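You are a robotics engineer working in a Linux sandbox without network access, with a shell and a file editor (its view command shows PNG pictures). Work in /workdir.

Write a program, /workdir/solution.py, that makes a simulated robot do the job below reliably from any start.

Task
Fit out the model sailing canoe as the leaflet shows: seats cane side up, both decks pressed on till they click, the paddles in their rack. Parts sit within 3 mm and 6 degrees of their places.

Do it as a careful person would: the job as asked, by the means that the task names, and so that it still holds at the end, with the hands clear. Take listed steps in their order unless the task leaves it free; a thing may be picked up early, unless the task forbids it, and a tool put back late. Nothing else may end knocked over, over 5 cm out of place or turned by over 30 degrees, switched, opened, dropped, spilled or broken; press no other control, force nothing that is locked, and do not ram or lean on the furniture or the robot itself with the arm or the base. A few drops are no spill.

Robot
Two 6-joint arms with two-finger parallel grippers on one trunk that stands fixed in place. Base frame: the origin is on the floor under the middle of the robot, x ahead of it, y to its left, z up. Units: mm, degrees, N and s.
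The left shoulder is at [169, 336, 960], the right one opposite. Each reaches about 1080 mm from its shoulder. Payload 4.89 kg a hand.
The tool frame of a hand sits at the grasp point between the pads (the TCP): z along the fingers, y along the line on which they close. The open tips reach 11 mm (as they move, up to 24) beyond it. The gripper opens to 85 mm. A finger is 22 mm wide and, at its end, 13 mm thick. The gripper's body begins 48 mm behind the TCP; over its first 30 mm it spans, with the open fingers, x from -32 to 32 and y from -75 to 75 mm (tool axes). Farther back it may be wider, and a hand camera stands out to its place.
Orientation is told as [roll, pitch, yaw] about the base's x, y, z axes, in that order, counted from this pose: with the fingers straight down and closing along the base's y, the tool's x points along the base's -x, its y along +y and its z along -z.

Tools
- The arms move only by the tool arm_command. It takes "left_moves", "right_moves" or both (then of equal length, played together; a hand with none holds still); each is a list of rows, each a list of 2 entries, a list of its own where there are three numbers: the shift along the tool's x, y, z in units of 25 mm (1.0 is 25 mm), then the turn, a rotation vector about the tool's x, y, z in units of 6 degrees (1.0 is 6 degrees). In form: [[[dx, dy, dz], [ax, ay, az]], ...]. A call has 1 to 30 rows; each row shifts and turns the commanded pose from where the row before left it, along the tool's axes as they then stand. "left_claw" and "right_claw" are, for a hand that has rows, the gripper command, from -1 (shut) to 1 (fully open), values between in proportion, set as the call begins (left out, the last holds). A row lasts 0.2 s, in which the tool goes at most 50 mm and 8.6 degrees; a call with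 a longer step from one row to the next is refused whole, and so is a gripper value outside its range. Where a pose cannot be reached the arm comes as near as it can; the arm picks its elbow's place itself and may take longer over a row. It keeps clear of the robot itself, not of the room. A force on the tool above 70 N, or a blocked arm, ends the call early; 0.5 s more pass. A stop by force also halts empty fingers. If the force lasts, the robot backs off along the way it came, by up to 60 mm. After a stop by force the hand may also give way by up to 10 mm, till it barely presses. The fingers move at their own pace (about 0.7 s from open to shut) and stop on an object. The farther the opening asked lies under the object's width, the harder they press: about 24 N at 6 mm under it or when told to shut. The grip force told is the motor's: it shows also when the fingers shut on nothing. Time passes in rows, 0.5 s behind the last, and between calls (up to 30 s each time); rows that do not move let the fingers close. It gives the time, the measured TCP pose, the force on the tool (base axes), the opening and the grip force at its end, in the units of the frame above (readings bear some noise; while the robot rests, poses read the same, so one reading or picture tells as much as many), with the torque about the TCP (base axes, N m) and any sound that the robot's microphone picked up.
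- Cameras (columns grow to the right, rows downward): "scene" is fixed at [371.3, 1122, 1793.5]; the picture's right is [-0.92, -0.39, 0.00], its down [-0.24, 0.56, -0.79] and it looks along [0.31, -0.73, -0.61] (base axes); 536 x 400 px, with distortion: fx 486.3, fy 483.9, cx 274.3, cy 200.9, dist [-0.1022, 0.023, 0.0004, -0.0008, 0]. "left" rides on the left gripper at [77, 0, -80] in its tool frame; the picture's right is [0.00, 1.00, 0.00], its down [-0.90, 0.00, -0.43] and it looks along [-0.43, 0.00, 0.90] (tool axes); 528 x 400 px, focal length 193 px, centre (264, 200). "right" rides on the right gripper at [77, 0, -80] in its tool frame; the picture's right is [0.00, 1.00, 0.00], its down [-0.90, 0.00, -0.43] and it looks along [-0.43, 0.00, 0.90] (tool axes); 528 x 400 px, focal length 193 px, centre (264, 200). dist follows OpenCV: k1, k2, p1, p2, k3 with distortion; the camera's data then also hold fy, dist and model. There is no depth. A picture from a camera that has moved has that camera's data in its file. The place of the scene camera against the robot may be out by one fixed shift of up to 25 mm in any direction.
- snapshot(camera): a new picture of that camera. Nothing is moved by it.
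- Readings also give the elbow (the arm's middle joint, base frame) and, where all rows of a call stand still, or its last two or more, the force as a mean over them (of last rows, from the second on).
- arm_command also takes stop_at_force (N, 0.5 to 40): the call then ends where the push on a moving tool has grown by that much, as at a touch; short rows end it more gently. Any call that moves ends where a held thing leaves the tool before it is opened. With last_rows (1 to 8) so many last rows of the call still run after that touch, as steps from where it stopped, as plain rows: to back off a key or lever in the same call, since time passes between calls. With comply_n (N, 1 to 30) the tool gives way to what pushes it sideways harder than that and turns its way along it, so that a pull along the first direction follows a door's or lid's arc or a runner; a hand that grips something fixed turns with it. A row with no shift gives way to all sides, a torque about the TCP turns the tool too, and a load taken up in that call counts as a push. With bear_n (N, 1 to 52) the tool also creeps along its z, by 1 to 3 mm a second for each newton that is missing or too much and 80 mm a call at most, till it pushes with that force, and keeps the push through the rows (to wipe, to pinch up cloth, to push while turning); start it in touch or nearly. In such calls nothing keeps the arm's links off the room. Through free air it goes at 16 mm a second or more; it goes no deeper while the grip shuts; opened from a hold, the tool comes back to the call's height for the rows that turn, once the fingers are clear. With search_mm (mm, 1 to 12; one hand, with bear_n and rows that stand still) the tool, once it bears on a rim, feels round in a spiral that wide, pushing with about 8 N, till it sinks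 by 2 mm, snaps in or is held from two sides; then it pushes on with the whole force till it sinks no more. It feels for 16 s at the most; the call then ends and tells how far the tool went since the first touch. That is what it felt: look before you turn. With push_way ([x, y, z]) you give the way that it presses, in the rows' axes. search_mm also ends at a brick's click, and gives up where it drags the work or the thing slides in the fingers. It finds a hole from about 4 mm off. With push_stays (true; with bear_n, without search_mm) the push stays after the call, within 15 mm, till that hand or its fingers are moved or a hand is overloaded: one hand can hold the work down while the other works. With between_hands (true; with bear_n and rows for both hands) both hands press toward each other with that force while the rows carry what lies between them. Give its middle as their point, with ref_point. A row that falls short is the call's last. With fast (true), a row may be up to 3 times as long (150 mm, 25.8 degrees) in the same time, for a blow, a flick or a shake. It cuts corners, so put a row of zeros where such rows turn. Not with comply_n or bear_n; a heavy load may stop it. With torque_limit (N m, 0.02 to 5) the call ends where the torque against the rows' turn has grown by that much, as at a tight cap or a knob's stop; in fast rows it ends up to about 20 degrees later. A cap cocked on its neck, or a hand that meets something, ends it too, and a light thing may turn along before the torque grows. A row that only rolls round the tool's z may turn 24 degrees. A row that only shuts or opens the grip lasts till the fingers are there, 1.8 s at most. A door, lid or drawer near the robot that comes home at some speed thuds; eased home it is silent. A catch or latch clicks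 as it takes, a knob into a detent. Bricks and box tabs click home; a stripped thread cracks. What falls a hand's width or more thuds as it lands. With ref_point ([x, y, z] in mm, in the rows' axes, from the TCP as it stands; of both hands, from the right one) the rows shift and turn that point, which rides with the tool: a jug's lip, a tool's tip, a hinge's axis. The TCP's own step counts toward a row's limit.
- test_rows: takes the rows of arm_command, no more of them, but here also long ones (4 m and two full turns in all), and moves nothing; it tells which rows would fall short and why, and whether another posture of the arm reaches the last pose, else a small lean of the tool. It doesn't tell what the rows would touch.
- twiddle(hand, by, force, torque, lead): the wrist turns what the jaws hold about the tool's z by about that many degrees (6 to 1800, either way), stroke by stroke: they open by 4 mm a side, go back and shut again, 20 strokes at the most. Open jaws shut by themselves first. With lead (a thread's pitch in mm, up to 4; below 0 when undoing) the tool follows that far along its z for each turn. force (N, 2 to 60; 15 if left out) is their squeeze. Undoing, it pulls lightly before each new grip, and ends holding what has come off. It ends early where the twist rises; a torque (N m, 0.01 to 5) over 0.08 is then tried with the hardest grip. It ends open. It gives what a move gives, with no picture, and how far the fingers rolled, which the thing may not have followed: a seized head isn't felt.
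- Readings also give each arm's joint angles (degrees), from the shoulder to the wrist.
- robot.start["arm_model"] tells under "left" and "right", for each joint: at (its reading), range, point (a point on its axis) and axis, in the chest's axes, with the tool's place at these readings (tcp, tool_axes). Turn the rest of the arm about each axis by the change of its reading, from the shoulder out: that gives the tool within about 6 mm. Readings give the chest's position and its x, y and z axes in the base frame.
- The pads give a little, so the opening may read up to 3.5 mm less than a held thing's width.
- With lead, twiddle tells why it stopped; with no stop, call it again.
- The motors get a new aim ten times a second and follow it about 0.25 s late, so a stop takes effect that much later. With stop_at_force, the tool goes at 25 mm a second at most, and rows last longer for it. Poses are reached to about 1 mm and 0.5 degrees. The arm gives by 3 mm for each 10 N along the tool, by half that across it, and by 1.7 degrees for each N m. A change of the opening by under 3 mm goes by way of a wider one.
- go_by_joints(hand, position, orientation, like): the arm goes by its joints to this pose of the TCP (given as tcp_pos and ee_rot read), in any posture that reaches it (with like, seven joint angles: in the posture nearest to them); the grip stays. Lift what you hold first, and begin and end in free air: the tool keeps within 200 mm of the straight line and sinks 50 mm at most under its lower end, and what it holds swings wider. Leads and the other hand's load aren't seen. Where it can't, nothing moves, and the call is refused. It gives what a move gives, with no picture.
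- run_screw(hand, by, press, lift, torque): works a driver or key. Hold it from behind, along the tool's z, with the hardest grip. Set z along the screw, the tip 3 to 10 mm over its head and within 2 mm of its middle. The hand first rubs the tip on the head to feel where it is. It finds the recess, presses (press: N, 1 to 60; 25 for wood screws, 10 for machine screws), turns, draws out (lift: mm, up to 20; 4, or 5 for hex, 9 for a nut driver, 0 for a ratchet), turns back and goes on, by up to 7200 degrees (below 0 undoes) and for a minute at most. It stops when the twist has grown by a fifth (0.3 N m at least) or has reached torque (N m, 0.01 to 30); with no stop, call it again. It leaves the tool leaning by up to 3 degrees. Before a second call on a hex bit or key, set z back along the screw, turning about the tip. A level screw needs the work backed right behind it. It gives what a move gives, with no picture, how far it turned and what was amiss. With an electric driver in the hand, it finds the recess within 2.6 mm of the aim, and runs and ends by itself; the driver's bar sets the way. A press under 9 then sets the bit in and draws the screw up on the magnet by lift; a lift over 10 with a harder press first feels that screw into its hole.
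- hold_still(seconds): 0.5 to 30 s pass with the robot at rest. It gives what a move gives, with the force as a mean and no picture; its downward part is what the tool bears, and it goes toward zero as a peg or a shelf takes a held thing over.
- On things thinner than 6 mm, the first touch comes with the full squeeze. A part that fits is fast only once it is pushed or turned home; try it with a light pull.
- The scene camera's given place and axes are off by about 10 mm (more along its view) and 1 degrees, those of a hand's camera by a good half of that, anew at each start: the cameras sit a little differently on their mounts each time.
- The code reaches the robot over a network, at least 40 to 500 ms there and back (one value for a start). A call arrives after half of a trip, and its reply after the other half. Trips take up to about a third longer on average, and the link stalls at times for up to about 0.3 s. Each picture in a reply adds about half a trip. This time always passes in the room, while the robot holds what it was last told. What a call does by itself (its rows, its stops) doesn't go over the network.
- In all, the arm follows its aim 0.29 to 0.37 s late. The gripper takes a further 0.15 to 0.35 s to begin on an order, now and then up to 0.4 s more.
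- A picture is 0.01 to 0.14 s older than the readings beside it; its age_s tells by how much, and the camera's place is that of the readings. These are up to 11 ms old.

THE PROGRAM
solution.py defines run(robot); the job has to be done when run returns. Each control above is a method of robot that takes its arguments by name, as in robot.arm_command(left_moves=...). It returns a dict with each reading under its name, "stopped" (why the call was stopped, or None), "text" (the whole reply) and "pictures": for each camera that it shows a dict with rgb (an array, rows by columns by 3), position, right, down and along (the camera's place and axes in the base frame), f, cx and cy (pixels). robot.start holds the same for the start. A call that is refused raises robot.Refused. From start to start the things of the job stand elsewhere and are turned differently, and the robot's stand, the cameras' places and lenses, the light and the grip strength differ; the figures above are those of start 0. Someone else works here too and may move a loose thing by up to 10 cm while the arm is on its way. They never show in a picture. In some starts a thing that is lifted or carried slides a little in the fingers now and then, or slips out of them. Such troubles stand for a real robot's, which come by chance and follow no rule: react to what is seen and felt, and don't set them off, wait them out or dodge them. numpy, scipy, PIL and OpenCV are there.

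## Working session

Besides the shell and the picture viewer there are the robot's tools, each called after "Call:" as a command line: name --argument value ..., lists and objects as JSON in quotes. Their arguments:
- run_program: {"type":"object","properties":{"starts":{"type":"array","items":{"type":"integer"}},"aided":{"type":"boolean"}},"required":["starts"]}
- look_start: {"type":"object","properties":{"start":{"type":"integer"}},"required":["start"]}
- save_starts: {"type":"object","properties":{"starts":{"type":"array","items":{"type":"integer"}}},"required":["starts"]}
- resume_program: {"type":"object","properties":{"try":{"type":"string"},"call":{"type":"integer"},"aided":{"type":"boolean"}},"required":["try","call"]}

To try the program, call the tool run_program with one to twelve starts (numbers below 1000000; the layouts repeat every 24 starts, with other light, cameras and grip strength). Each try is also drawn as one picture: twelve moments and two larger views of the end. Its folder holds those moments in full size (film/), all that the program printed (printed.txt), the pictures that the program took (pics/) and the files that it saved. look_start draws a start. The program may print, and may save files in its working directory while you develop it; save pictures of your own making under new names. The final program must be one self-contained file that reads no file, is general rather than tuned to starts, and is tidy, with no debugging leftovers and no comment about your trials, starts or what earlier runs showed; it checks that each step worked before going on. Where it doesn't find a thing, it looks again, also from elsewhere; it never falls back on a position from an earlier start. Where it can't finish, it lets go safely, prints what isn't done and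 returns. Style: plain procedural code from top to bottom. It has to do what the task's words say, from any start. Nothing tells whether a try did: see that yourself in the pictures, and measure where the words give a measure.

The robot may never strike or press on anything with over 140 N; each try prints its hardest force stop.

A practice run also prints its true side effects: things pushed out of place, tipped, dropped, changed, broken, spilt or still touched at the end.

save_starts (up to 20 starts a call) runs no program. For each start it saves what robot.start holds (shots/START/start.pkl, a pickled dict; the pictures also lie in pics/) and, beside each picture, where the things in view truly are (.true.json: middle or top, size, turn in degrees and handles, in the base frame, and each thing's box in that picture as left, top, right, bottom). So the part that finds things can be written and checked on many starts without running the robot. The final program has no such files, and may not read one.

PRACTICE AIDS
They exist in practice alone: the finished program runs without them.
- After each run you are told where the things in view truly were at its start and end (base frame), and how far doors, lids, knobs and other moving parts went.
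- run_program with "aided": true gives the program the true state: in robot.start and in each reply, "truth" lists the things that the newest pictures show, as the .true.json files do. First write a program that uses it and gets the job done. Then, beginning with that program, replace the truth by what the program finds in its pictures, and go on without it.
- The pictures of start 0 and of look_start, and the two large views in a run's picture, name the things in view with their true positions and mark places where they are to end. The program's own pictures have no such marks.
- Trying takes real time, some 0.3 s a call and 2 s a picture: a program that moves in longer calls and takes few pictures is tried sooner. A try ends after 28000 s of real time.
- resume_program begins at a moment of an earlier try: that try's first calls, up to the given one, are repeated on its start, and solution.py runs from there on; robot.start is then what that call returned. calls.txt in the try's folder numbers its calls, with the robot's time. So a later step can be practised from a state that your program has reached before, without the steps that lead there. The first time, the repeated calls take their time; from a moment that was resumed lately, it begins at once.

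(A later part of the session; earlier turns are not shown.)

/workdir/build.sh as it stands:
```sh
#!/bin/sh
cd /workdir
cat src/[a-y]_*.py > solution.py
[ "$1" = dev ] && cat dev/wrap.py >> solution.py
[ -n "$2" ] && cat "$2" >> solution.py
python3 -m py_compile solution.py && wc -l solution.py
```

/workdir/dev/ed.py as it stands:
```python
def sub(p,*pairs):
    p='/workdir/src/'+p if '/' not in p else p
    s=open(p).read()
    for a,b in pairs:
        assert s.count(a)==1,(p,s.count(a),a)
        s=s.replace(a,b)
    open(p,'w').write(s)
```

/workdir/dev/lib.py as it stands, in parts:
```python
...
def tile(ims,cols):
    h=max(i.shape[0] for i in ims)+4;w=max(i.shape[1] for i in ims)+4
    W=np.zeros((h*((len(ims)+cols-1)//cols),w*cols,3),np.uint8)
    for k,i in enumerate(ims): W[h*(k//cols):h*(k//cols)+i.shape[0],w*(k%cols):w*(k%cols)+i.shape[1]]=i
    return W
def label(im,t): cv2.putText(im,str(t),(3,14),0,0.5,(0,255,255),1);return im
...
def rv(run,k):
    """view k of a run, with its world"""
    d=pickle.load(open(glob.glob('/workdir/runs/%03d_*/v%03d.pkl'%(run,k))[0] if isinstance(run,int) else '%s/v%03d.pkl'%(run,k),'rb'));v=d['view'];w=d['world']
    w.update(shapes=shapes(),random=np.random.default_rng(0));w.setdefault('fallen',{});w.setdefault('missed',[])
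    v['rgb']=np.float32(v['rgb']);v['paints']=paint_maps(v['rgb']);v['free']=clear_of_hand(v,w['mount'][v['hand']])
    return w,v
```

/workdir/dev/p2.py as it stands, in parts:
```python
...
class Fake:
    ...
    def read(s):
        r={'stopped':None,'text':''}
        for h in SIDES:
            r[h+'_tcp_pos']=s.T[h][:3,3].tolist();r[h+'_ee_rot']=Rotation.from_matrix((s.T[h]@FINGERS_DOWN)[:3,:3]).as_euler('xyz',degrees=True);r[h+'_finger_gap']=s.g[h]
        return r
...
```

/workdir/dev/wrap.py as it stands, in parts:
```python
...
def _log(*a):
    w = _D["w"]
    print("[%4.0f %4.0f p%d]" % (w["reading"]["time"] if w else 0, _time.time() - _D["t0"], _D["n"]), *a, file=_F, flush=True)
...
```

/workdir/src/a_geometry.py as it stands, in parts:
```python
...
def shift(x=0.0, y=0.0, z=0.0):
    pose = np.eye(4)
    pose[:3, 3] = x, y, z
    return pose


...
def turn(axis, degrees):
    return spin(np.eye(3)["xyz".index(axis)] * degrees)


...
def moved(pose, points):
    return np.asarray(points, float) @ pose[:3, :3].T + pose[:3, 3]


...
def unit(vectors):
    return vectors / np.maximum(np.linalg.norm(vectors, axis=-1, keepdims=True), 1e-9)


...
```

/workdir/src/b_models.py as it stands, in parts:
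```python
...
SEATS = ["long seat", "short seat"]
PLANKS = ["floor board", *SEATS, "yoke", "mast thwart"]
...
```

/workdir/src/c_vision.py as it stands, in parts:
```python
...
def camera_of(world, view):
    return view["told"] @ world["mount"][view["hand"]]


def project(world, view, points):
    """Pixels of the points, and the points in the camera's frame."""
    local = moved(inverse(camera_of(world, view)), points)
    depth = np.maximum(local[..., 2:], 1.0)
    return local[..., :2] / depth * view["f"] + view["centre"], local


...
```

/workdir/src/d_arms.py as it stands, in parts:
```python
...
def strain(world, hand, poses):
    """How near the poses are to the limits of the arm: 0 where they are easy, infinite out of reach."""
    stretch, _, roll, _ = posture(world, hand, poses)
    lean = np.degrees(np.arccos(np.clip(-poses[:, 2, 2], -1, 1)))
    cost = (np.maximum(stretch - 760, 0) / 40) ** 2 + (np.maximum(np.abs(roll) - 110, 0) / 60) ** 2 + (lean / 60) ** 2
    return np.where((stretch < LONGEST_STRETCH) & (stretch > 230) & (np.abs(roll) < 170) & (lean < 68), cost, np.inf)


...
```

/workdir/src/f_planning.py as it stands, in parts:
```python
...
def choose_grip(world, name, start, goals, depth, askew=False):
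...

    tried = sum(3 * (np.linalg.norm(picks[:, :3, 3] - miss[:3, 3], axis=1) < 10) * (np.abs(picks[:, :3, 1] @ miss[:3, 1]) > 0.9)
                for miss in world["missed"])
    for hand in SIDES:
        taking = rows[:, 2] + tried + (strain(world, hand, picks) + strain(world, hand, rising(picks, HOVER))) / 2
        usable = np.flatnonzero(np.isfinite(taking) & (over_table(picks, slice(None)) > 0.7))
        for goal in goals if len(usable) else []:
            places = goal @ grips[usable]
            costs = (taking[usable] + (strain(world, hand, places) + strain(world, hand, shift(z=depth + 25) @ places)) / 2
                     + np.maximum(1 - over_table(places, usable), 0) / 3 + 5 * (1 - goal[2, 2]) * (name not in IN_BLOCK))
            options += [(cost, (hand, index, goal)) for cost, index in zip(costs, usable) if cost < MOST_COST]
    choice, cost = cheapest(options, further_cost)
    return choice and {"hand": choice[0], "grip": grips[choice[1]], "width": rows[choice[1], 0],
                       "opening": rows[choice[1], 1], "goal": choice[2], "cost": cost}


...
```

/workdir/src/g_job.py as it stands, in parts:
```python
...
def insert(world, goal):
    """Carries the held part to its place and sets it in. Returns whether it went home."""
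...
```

```bash
cd /workdir; cat > /tmp/e5.py <<'EOF'
import sys; sys.path.insert(0,'dev')
from ed import sub
sub('f_planning.py',
('''            costs = (taking[usable] + (strain(world, hand, places) + strain(world, hand, shift(z=depth + 25) @ places)) / 2
''','''            # What stands up beyond the fingers when it is let go on the table topples into the hand and may catch there.
            overhang = np.maximum(moved(goal, world["shapes"][name]["corners"])[:, 2].max() - places[:, 2, 3] - 8, 0) * (depth == 0)
            costs = (taking[usable] + (strain(world, hand, places) + strain(world, hand, shift(z=depth + 25) @ places)) / 2 + overhang ** 2 / 8
'''))
EOF
python3 /tmp/e5.py; cat > dev/x_flip.py <<'EOF'

# development only: has the patterned planks turned over once, then fits them
_top = top_shown
_S = {"lie": {"floor board", *SEATS}}
def top_shown(w, n, p, v):
    r = _top(w, n, p, v)
    if n in _S["lie"] and r < 0 and p[2, 2] > 0.7:
        _S["lie"].discard(n)
        _log("** underside is plain", n)
    return -r if n in _S["lie"] else r
_fit = fit_part
def fit_part(w, n):
    if n not in PLANKS[:3] + ["yoke"]:
        return False
    if n != "yoke":
        w["fallen"][n] = w["poses"][n]
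    return _fit(w, n)
EOF
./build.sh dev dev/x_flip.py
```

```text
2066 solution.py
```

Call:
run_program --starts '[4,11,13]' --aided true

```text
start 4: the program ran to its end; ended at 1107 s after 313 calls; force stops 0; side effects: none; picture: runs/030_start4/film.png
truly, at the start (base frame, mm): short seat middle [830.0, 384.0, 744.0], turned 102.0 degrees; carrying yoke middle [930.0, 274.0, 760.0], turned -77.0 degrees; long seat middle [942.0, 218.0, 760.0], turned -77.0 degrees; mast thwart middle [759.0, 385.0, 744.0], turned -7.0 degrees; floor board middle [911.0, 37.0, 744.0], turned -93.0 degrees; mast middle [947.0, -204.0, 838.0], turned -96.0 degrees; pennant middle [925.0, -405.0, 783.0], turned 84.0 degrees; paddle middle [936.0, -302.0, 811.0], turned -6.0 degrees; paddle middle [932.0, -343.0, 811.0], turned -6.0 degrees; bow deck middle [769.0, -314.0, 752.0], turned -176.0 degrees; stern deck middle [666.0, 313.0, 752.0], turned -119.0 degrees; canoe hull middle [722.0, 10.0, 789.0], turned -90.0 degrees
truly, at the end (base frame, mm): short seat middle [830.0, 384.0, 744.0], turned 102.0 degrees; carrying yoke middle [930.0, 274.0, 760.0], turned -77.0 degrees; long seat middle [942.0, 218.0, 760.0], turned -77.0 degrees; mast thwart middle [759.0, 385.0, 744.0], turned -7.0 degrees; floor board middle [858.0, 71.0, 744.0], turned -90.0 degrees; mast middle [947.0, -204.0, 838.0], turned -96.0 degrees; pennant middle [925.0, -405.0, 783.0], turned 84.0 degrees; paddle middle [936.0, -302.0, 811.0], turned -6.0 degrees; paddle middle [932.0, -343.0, 811.0], turned -6.0 degrees; bow deck middle [769.0, -314.0, 752.0], turned -176.0 degrees; stern deck middle [666.0, 313.0, 752.0], turned -119.0 degrees
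Not fitted: floor board, short seat, yoke, long seat, mast thwart, bow deck, stern deck, aft paddle, fore paddle, mast, pennant

start 11: the program ran to its end; ended at 1095 s after 314 calls; force stops 0; side effects: none; picture: runs/030_start11/film.png
truly, at the start (base frame, mm): short seat middle [824.0, 422.0, 755.0], turned 133.0 degrees; carrying yoke middle [882.0, 274.0, 760.0], turned -83.0 degrees; long seat middle [889.0, 217.0, 760.0], turned -83.0 degrees; mast thwart middle [980.0, 395.0, 744.0], turned 39.0 degrees; floor board middle [891.0, 32.0, 744.0], turned -91.0 degrees; mast middle [901.0, -193.0, 838.0], turned -93.0 degrees; pennant middle [891.0, -394.0, 783.0], turned 87.0 degrees; paddle middle [896.0, -290.0, 811.0], turned -3.0 degrees; paddle middle [894.0, -331.0, 811.0], turned -3.0 degrees; bow deck middle [850.0, -133.0, 752.0], turned 179.0 degrees; stern deck middle [712.0, 300.0, 752.0], turned 11.0 degrees; wooden circle middle [750.0, -640.0, 748.0], turned -90.0 degrees
truly, at the end (base frame, mm): short seat middle [824.0, 422.0, 755.0], turned 133.0 degrees; carrying yoke middle [883.0, 272.0, 760.0], turned -88.0 degrees; long seat middle [889.0, 217.0, 760.0], turned -83.0 degrees; mast thwart middle [980.0, 395.0, 744.0], turned 39.0 degrees; floor board middle [867.0, 40.0, 744.0], turned -31.0 degrees; mast middle [901.0, -193.0, 838.0], turned -93.0 degrees; pennant middle [891.0, -394.0, 783.0], turned 87.0 degrees; paddle middle [896.0, -290.0, 811.0], turned -3.0 degrees; paddle middle [894.0, -331.0, 811.0], turned -3.0 degrees; bow deck middle [850.0, -133.0, 752.0], turned 179.0 degrees; stern deck middle [712.0, 300.0, 752.0], turned 11.0 degrees
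Not fitted: floor board, short seat, yoke, long seat, mast thwart, bow deck, stern deck, aft paddle, fore paddle, mast, pennant

start 13: the program ran to its end; ended at 967 s after 303 calls; force stops 0; side effects: none; picture: runs/030_start13/film.png
truly, at the start (base frame, mm): short seat middle [881.0, 439.0, 747.0], turned -33.0 degrees; carrying yoke middle [922.0, 231.0, 760.0], turned -89.0 degrees; long seat middle [923.0, 173.0, 760.0], turned -89.0 degrees; mast thwart middle [782.0, 430.0, 744.0], turned -132.0 degrees; floor board middle [898.0, 0.0, 744.0], turned 127.0 degrees; mast middle [894.0, -254.0, 838.0], turned -104.0 degrees; pennant middle [844.0, -450.0, 783.0], turned 75.0 degrees; paddle middle [870.0, -349.0, 811.0], turned -15.0 degrees; paddle middle [860.0, -389.0, 811.0], turned -15.0 degrees; bow deck middle [725.0, -375.0, 752.0], turned 157.0 degrees; stern deck middle [742.0, 328.0, 752.0], turned 85.0 degrees; parts rest middle [922.0, 276.0, 748.0], turned -89.0 degrees; canoe hull middle [722.0, 10.0, 789.0], turned -90.0 degrees; wooden circle middle [750.0, -640.0, 748.0], turned -90.0 degrees
truly, at the end (base frame, mm): short seat middle [881.0, 439.0, 747.0], turned -33.0 degrees; carrying yoke middle [922.0, 231.0, 760.0], turned -89.0 degrees; long seat middle [923.0, 173.0, 760.0], turned -89.0 degrees; mast thwart middle [782.0, 430.0, 744.0], turned -132.0 degrees; floor board middle [875.0, 12.0, 744.0], turned 121.0 degrees; mast middle [894.0, -254.0, 838.0], turned -104.0 degrees; pennant middle [844.0, -450.0, 783.0], turned 75.0 degrees; paddle middle [870.0, -349.0, 811.0], turned -15.0 degrees; paddle middle [860.0, -389.0, 811.0], turned -15.0 degrees; bow deck middle [725.0, -375.0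, 752.0], turned 157.0 degrees; stern deck middle [742.0, 328.0, 752.0], turned 85.0 degrees
Not fitted: floor board, short seat, yoke, long seat, mast thwart, bow deck, stern deck, aft paddle, fore paddle, mast, pennant
```

```bash
cd /workdir; for s in 4 11 13; do echo == $s; grep -E 'near floor|tip [1-9]|set down|   !|\*\* (under|no r|take|DROP|FAIL|ins)' runs/030_start$s/log.txt | sed -E 's/array//g; s/np.float(32|64)//g; s/ +/ /g; s/ moved.*met/ met/' | cut -c1-160 | sed -n '2,11p'; done; cd dev; export OMP_NUM_THREADS=1 OPENBLAS_NUM_THREADS=1; cat > t9.py <<'EOF'
from lib import *
import re
ims=[];n='floor board'
for s in (4,11,13):
    d='/workdir/runs/030_start%d'%s;L=open(d+'/log.txt').read()
    for k in sorted(set(map(int,re.findall(r'p(\d+)\] plan floor board',L))))[:4]:
        w,_=rv(d,k);T=w['poses'][n];T=max((T,T@turn('x',180)),key=lambda t:t[2,2]);V=[rv(d,j)[1] for j in (k-3,k-2,k-1)]
        v=max(V,key=lambda v:abs(unit(camera_of(w,v)[:3,3]-T[:3,3])@T[:3,2]))
        P=project(w,v,moved(T,[(-85,-25,4),(85,-25,4),(85,25,4),(-85,25,4)]))[0]
        M=cv2.getPerspectiveTransform(np.float32(P),np.float32([(0,0),(340,0),(340,100),(0,100)]))
        ims.append(label(cv2.warpPerspective(np.uint8(v['rgb'])[...,::-1].copy(),M,(340,100),flags=cv2.INTER_CUBIC),'%d %d top %s'%(s,k,top_shown(w,n,T,V))))
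cv2.imwrite('/tmp/a.png',tile(ims,4))
EOF
python3 t9.py
```

```text
== 4
[ 131 182 p19] near floor board [911.4 36.8 745. ] hd 87 tilt 0 met 0.85 col 0.93 [16, 17, 18]
[ 131 187 p19] plan floor board ('left', 'cost 28.4 w 26 open 38', ([914.6, 99. , 765.9, -47.8, 2.4, 86.8]), 'to', ([858.3, 50.8, 863.7, -62. , 0. , -90. ]), 't
[ 180 233 p22] set down [858.3 9.9 812.3]
[ 206 262 p25] near floor board [856.3 37.8 807.6] hd 39 tilt 90 met 0.36 col 0.41 [22, 23, 24]
[ 206 269 p25] near floor board [856.8 71.4 746.2] hd 90 tilt 0 met 0.87 col 0.93 [22, 23, 24]
[ 206 273 p25] plan floor board ('right', 'cost 28.4 w 26 open 38', ([857.3, 9.1, 767.2, 47.9, 0.4, -89.7]), 'to', ([858.3, -31. , 863.7, 62. , -0. , 90. ]), 't
[ 263 325 p28] set down [858.3 9.9 812.3]
[ 290 348 p31] near floor board [855. -26.1 807.2] hd -83 tilt 120 met 0.35 col 0.41 [28, 29, 30]
[ 290 353 p31] near floor board [859.7 -50.9 744.9] hd 90 tilt 0 met 0.90 col 0.94 [28, 29, 30]
[ 290 356 p31] plan floor board ('right', 'cost 28.4 w 26 open 38', ([ 859.9, -113.2, 765.8, 48. , 0.2, -89.8]), 'to', ([858.3, -31. , 863.7, 62. , -0. , 90. ])
== 11
[ 128 177 p19] near floor board [891. 31.8 745.7] hd 89 tilt 0 met 0.79 col 0.90 [16, 17, 18]
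[ 128 182 p19] plan floor board ('left', 'cost 28.4 w 26 open 38', ([891.7, 94.1, 766.7, -47.9, 0.5, -90.7]), 'to', ([858. , 70.9, 864. , -62. , 0. , 90. ]), 't
[ 151 197 p20] ! left ['stop_at_force'] ['stopped in row 10 (left hand): the force on the tool changed by as much as was asked; the commanded pose now l'] gap 3
[ 153 199 p20] ** take failed floor board gap 37.3
[ 225 299 p31] near floor board [891.3 31.9 745.3] hd -91 tilt 0 met 0.78 col 1.08 [28, 29, 30, 20]
[ 256 325 p34] near floor board [891.2 31.8 745. ] hd -91 tilt 0 met 0.78 col 0.93 [31, 32, 33]
[ 256 334 p34] plan floor board ('left', 'cost 11.0 w 26 open 38', ([891.3, 33.8, 767.3, -12. , 0.2, 89.3]), 'to', ([858. , 12. , 767.6, -12. , 0. , 90. ]), 'ti
[ 298 368 p37] set down [858. 10. 745.3]
[ 316 387 p40] near floor board [857.8 10.3 745.7] hd -90 tilt 180 met 0.76 col 0.88 [37, 38, 39]
[ 316 389 p40] plan floor board ('left', 'cost 29.9 w 26 open 38', ([857.5, 72.5, 766.8, -47.7, -0.1, 90.5]), 'to', ([858. , 50.9, 864. , -62. , 0. , -90. ]), '
== 13
[ 140 183 p19] near floor board [898.1 -0.1 745.4] hd 127 tilt 0 met 0.82 col 0.93 [16, 17, 18]
[ 140 186 p19] plan floor board ('left', 'cost 10.7 w 26 open 38', ([896.8, 1.5, 767.7, -9.5, -7.4, -52.7]), 'to', ([876.7, 12.5, 767.7, -10.4, -6. , -60. ]), '
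[ 184 225 p22] set down [877.7 10.7 745.4]
[ 203 248 p25] near floor board [877.5 10.3 744.6] hd 120 tilt 180 met 0.76 col 0.86 [22, 23, 24]
[ 203 253 p25] plan floor board ('left', 'cost 11.0 w 26 open 38', ([876.4, 12.1, 768.2, -10.4, -6.2, -60.1]), 'to', ([876.7, 12.5, 769. , -10.4, -6. , -60. ]),
[ 246 294 p28] set down [877.7 10.7 745.4]
[ 266 315 p31] near floor board [877.9 10.3 745.1] hd 120 tilt 179 met 0.69 col 0.84 [28, 29, 30]
[ 266 320 p31] plan floor board ('left', 'cost 10.4 w 26 open 38', ([876.6, 12. , 767.5, -10. , -6.5, -60.2]), 'to', ([876.7, 12.5, 767.7, -10.4, -6. , -60. ]),
[ 312 358 p34] set down [877.7 10.7 745.4]
[ 332 378 p37] near floor board [877.7 10.3 745.4] hd 120 tilt 180 met 0.68 col 0.85 [34, 35, 36]
```

View /tmp/a.png

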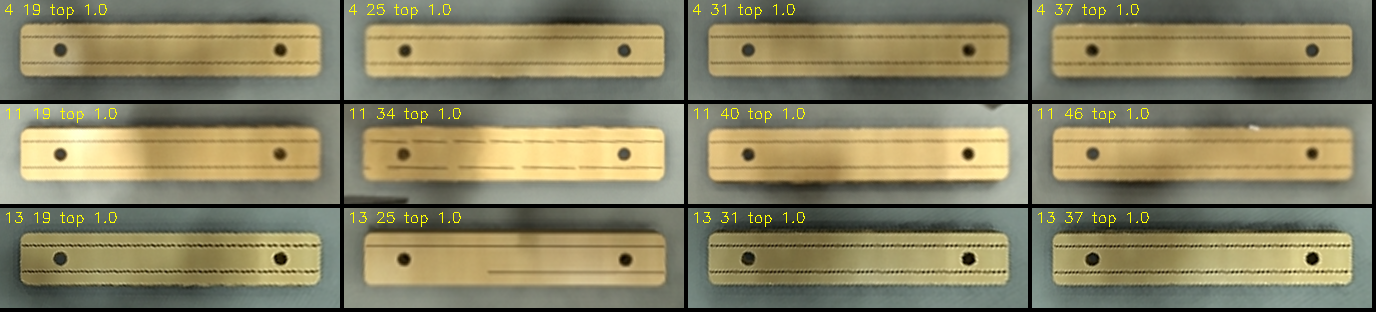

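```bash
cd /workdir && diff -r old/src_028 src; cat dev/x_flip.py; cat dev/wrap.py; cat build.sh
```

```text
diff -r old/src_028/e_finding.py src/e_finding.py
199,201c199,202
< def cane_shown(world, name, pose, views):
<     """1 if the top of a seat at that pose is speckled like cane, -1 if it is plain, 0 if no view shows it."""
<     spots, values = moved(pose, box(range(-18, 19), range(-6, 7), [4])), []
---
> def top_shown(world, name, pose, views):
>     """1 if the top of a plank at that pose shows a seat's cane or the floor board's grooves, -1 if it is plain, 0 if no view shows it."""
>     spots = box(range(-18, 19), range(-6, 7), [4]) if name in SEATS else box(range(-45, 46), (-6.5, 6.5), [4.5])
>     spots, values = moved(pose, spots), []
206,207c207,209
<             values.append(np.median(np.abs(sample(light - cv2.GaussianBlur(light, (0, 0), 2), project(world, view, spots[seen])[0]))))
<     return np.sign(max(values) - 0.022) if values else 0
---
>             darkness = sample(cv2.GaussianBlur(light, (0, 0), 2) - light, project(world, view, spots[seen])[0])
>             values.append(np.median(np.abs(darkness)) - 0.022 if name in SEATS else darkness.mean() - 0.01)
>     return np.sign(max(values)) if values else 0
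211,212c213,215
<     """A plank fits the pictures as well when it is turned over: a seat's top is its cane side, another's the upper one."""
<     return max((pose, pose @ turn("x", 180)), key=lambda side: side[2, 2] / 4 + (name in SEATS and cane_shown(world, name, side, views)))
---
>     """A plank fits the pictures as well when it is turned over: its top is the patterned side, if it has one, or else the upper one."""
>     patterned = name in SEATS or name == "floor board" and name in world["fallen"]
>     return max((pose, pose @ turn("x", 180)), key=lambda side: side[2, 2] / 4 + (patterned and top_shown(world, name, side, views)))
diff -r old/src_028/f_planning.py src/f_planning.py
137c137,139
<             costs = (taking[usable] + (strain(world, hand, places) + strain(world, hand, shift(z=depth + 25) @ places)) / 2
---
>             # What stands up beyond the fingers when it is let go on the table topples into the hand and may catch there.
>             overhang = np.maximum(moved(goal, world["shapes"][name]["corners"])[:, 2].max() - places[:, 2, 3] - 8, 0) * (depth == 0)
>             costs = (taking[usable] + (strain(world, hand, places) + strain(world, hand, shift(z=depth + 25) @ places)) / 2 + overhang ** 2 / 8

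# development only: has the patterned planks turned over once, then fits them
_top = top_shown
_S = {"lie": {"floor board", *SEATS}}
def top_shown(w, n, p, v):
    r = _top(w, n, p, v)
    if n in _S["lie"] and r < 0 and p[2, 2] > 0.7:
        _S["lie"].discard(n)
        _log("** underside is plain", n)
    return -r if n in _S["lie"] else r
_fit = fit_part
def fit_part(w, n):
    if n not in PLANKS[:3] + ["yoke"]:
        return False
    if n != "yoke":
        w["fallen"][n] = w["poses"][n]
    return _fit(w, n)


# ================= development only
import pickle as _pk, time as _time
np.set_printoptions(precision=1, suppress=True, linewidth=200)
_D = {"n": 0, "t0": _time.time(), "w": None, "truth": None, "seat": np.eye(4)}
_F = open("log.txt", "w")
def _log(*a):
    w = _D["w"]
    print("[%4.0f %4.0f p%d]" % (w["reading"]["time"] if w else 0, _time.time() - _D["t0"], _D["n"]), *a, file=_F, flush=True)
def _wrap(name, after):
    f = globals()[name]
    def g(world, *a, **k):
        _D["w"] = world
        before = {"poses": dict(world["poses"]), "held": world["held"] and dict(world["held"])}
        r = f(world, *a, **k)
        after(world, r, before, *a, **k)
        return r
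    globals()[name] = g
def _look(w, v, b, hand):
    v["id"] = _D["n"]
    _pk.dump({"view": {k: (np.uint8(x) if k == "rgb" else x) for k, x in v.items() if k not in ("paints", "free")},
              "world": {k: x for k, x in w.items() if k not in ("robot", "shapes", "reading", "random")}}, open("v%03d.pkl" % _D["n"], "wb"))
    _D["n"] += 1
_wrap("look", _look)
def _cmd(w, r, b, hand, rows, gap=None, **k):
    R = w["reading"]
    extra = [l[:110] for l in R["text"].split("\n") if l and not l.startswith(("left_", "right_", "chest", "time", "left joints", "right joints"))]
    if extra: _log("   !", hand, [x for x in k if x != "push_way"], extra, "gap", R[hand + "_finger_gap"], R[hand + "_tcp_pos"])
_wrap("command", _cmd)
_wrap("find_near", lambda w, r, b, n, p, v: _log("near", n, r[0][:3, 3], "hd %.0f tilt %.0f" % (heading(r[0]), np.degrees(np.arccos(min(1, r[0][2, 2])))), "moved %.1f/%.1f" % apart(r[0], p), "met %.2f col %.2f" % r[1:], [x.get("id") for x in v][:4]))
_wrap("find_hull", lambda w, r, b, v: _log("hull", r, r and (w["poses"]["hull"][:3, 3], round(heading(w["poses"]["hull"]), 2)), [difference(m, np.eye(4)) for m in w["mount"].values()]))
_wrap("survey", lambda w, r, b: _log("survey: missing", [n for n in w["shapes"] if n not in w["poses"]]))
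_wrap("route", lambda w, r, b, h, t, g: r is None and _log("** no route", h, t[:3, 3], tool_of(w, h)[:3, 3]))
_wrap("travel", lambda w, r, b, h, t, g=None: r or _log("** travel failed", h, t[:3, 3], tool_of(w, h)[:3, 3]))
_wrap("find_seated", lambda w, r, b, n, v: _log("seated", n, difference(r[0], nearest_goal(w, n)), "met %.2f col %.2f" % r[1:], [x.get("id") for x in v]))
def _plan(w, r, b, n, *a):
    _log("plan", n, r and (r["hand"], "cost %.1f w %.0f open %.0f" % (r["cost"], r["width"], r["opening"]), state_of(w, r["hand"], w["poses"][n] @ r["grip"]), "to", state_of(w, r["hand"], r["goal"] @ r["grip"]), "tip %.0f" % np.degrees(np.arccos(min(1, r["goal"][2, 2])))))
_wrap("plan_fitting", _plan); _wrap("plan_shifting", _plan)
_wrap("seems_moved", lambda w, r, b, n, v: r and _log("** seems moved", n))
_wrap("take", lambda w, r, b, n, p, v: _log("take" if r else "** take failed", n, "gap", gap_of(w, p["hand"])))
def _marks(w, r, b, v):
    before, pads = camera_of(w, v) @ w["held"]["marks"][2], pads_of(w, v)
    d = difference(r[0] @ inverse(before) @ pads, pads)
    _D["mark"] = "share %.2f/%d" % (r[1], len(w["held"]["marks"][0])) + (" SLID %s" % d if np.abs(d).max() > 0.3 else "")
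_wrap("follow_marks", _marks)
def _grip(w, v, b, spread):
    n = w["held"]["name"]; p = w["poses"][n]
    if v is None: return _log("** grip lost", n, _D["mark"])
    met = fit_edges(w, n, p, [v], CARRIED / 5, reaches=(2,))[1]
    _log("   grip", _D["mark"], "change", difference(w["held"]["pose"], b["held"]["pose"]), "met %.2f" % met)
_wrap("measure_grip", _grip)
def _aim(w, r, b, n):
    if r is None: return _log("** aim None")
    _D["seat"] = r @ inverse(w["held"]["pose"]); _D["mark"] = ""
    _log("   aim", difference(r, w["poses"]["hull"] @ n))
_wrap("aim", _aim)
_wrap("bear_down", lambda w, r, b, h, f, n: _log("   bear", f, "off", difference(tool_of(w, h), _D["seat"]), "F", w["reading"].get(h + "_mean force") or w["reading"][h + "_ft_force"]))
_wrap("press_home", lambda w, r, b, g: _log("   home" if r else "** not home", _D["mark"]))
_wrap("insert", lambda w, r, b, g: _log("insert" if r else "** insert failed"))
_wrap("set_down", lambda w, r, b, g: r and _log("set down", g[:3, 3]))
_wrap("still_held", lambda w, r, b: b["held"] and not r and _log("** DROPPED", b["held"]["name"], tool_of(w, b["held"]["hand"])[:3, 3]))
def _inp(w, r, b, n, p):
    if n in w["put in"] and not r: _log("** not in place", n, difference(p, nearest_goal(w, n)))
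_wrap("in_place", _inp)
_wrap("fit_part", lambda w, r, b, n: _log("=====" if r else "** FAILED", n))
_wrap("weight_on", lambda w, r, b, h: _log("   weight %.2f" % r))
_wrap("find_fallen", lambda w, r, b, n, v: _log("** fallen", n, "found" if n in w["poses"] else "NOT FOUND", n in w["poses"] and (moved(w["poses"][n], w["shapes"][n]["middle"]), w["poses"][n][2, :3].round(2).tolist()), "truth", _D["truth"] and _D["truth"](n)))
_wrap("stand_upright", lambda w, r, b, n: r and _log("** stood upright", n))
_wrap("right_side_up", lambda w, r, b, n, p, v: r[2, 2] < 0.8 and _log("** side", n, r[2, :3].round(2).tolist(), [top_shown(w, n, x, v) for x in (r, r @ turn("x", 180))]))
_wrap("plan_dragging", lambda w, r, b, n: _log("** plan drag", n, r and (r["hand"], state_of(w, r["hand"], r["touch"]), r["way"])))
_wrap("drag", lambda w, r, b, n: _log("** drag", n, r))
#!/bin/sh
cd /workdir
cat src/[a-y]_*.py > solution.py
[ "$1" = dev ] && cat dev/wrap.py >> solution.py
[ -n "$2" ] && cat "$2" >> solution.py
python3 -m py_compile solution.py && wc -l solution.py
```

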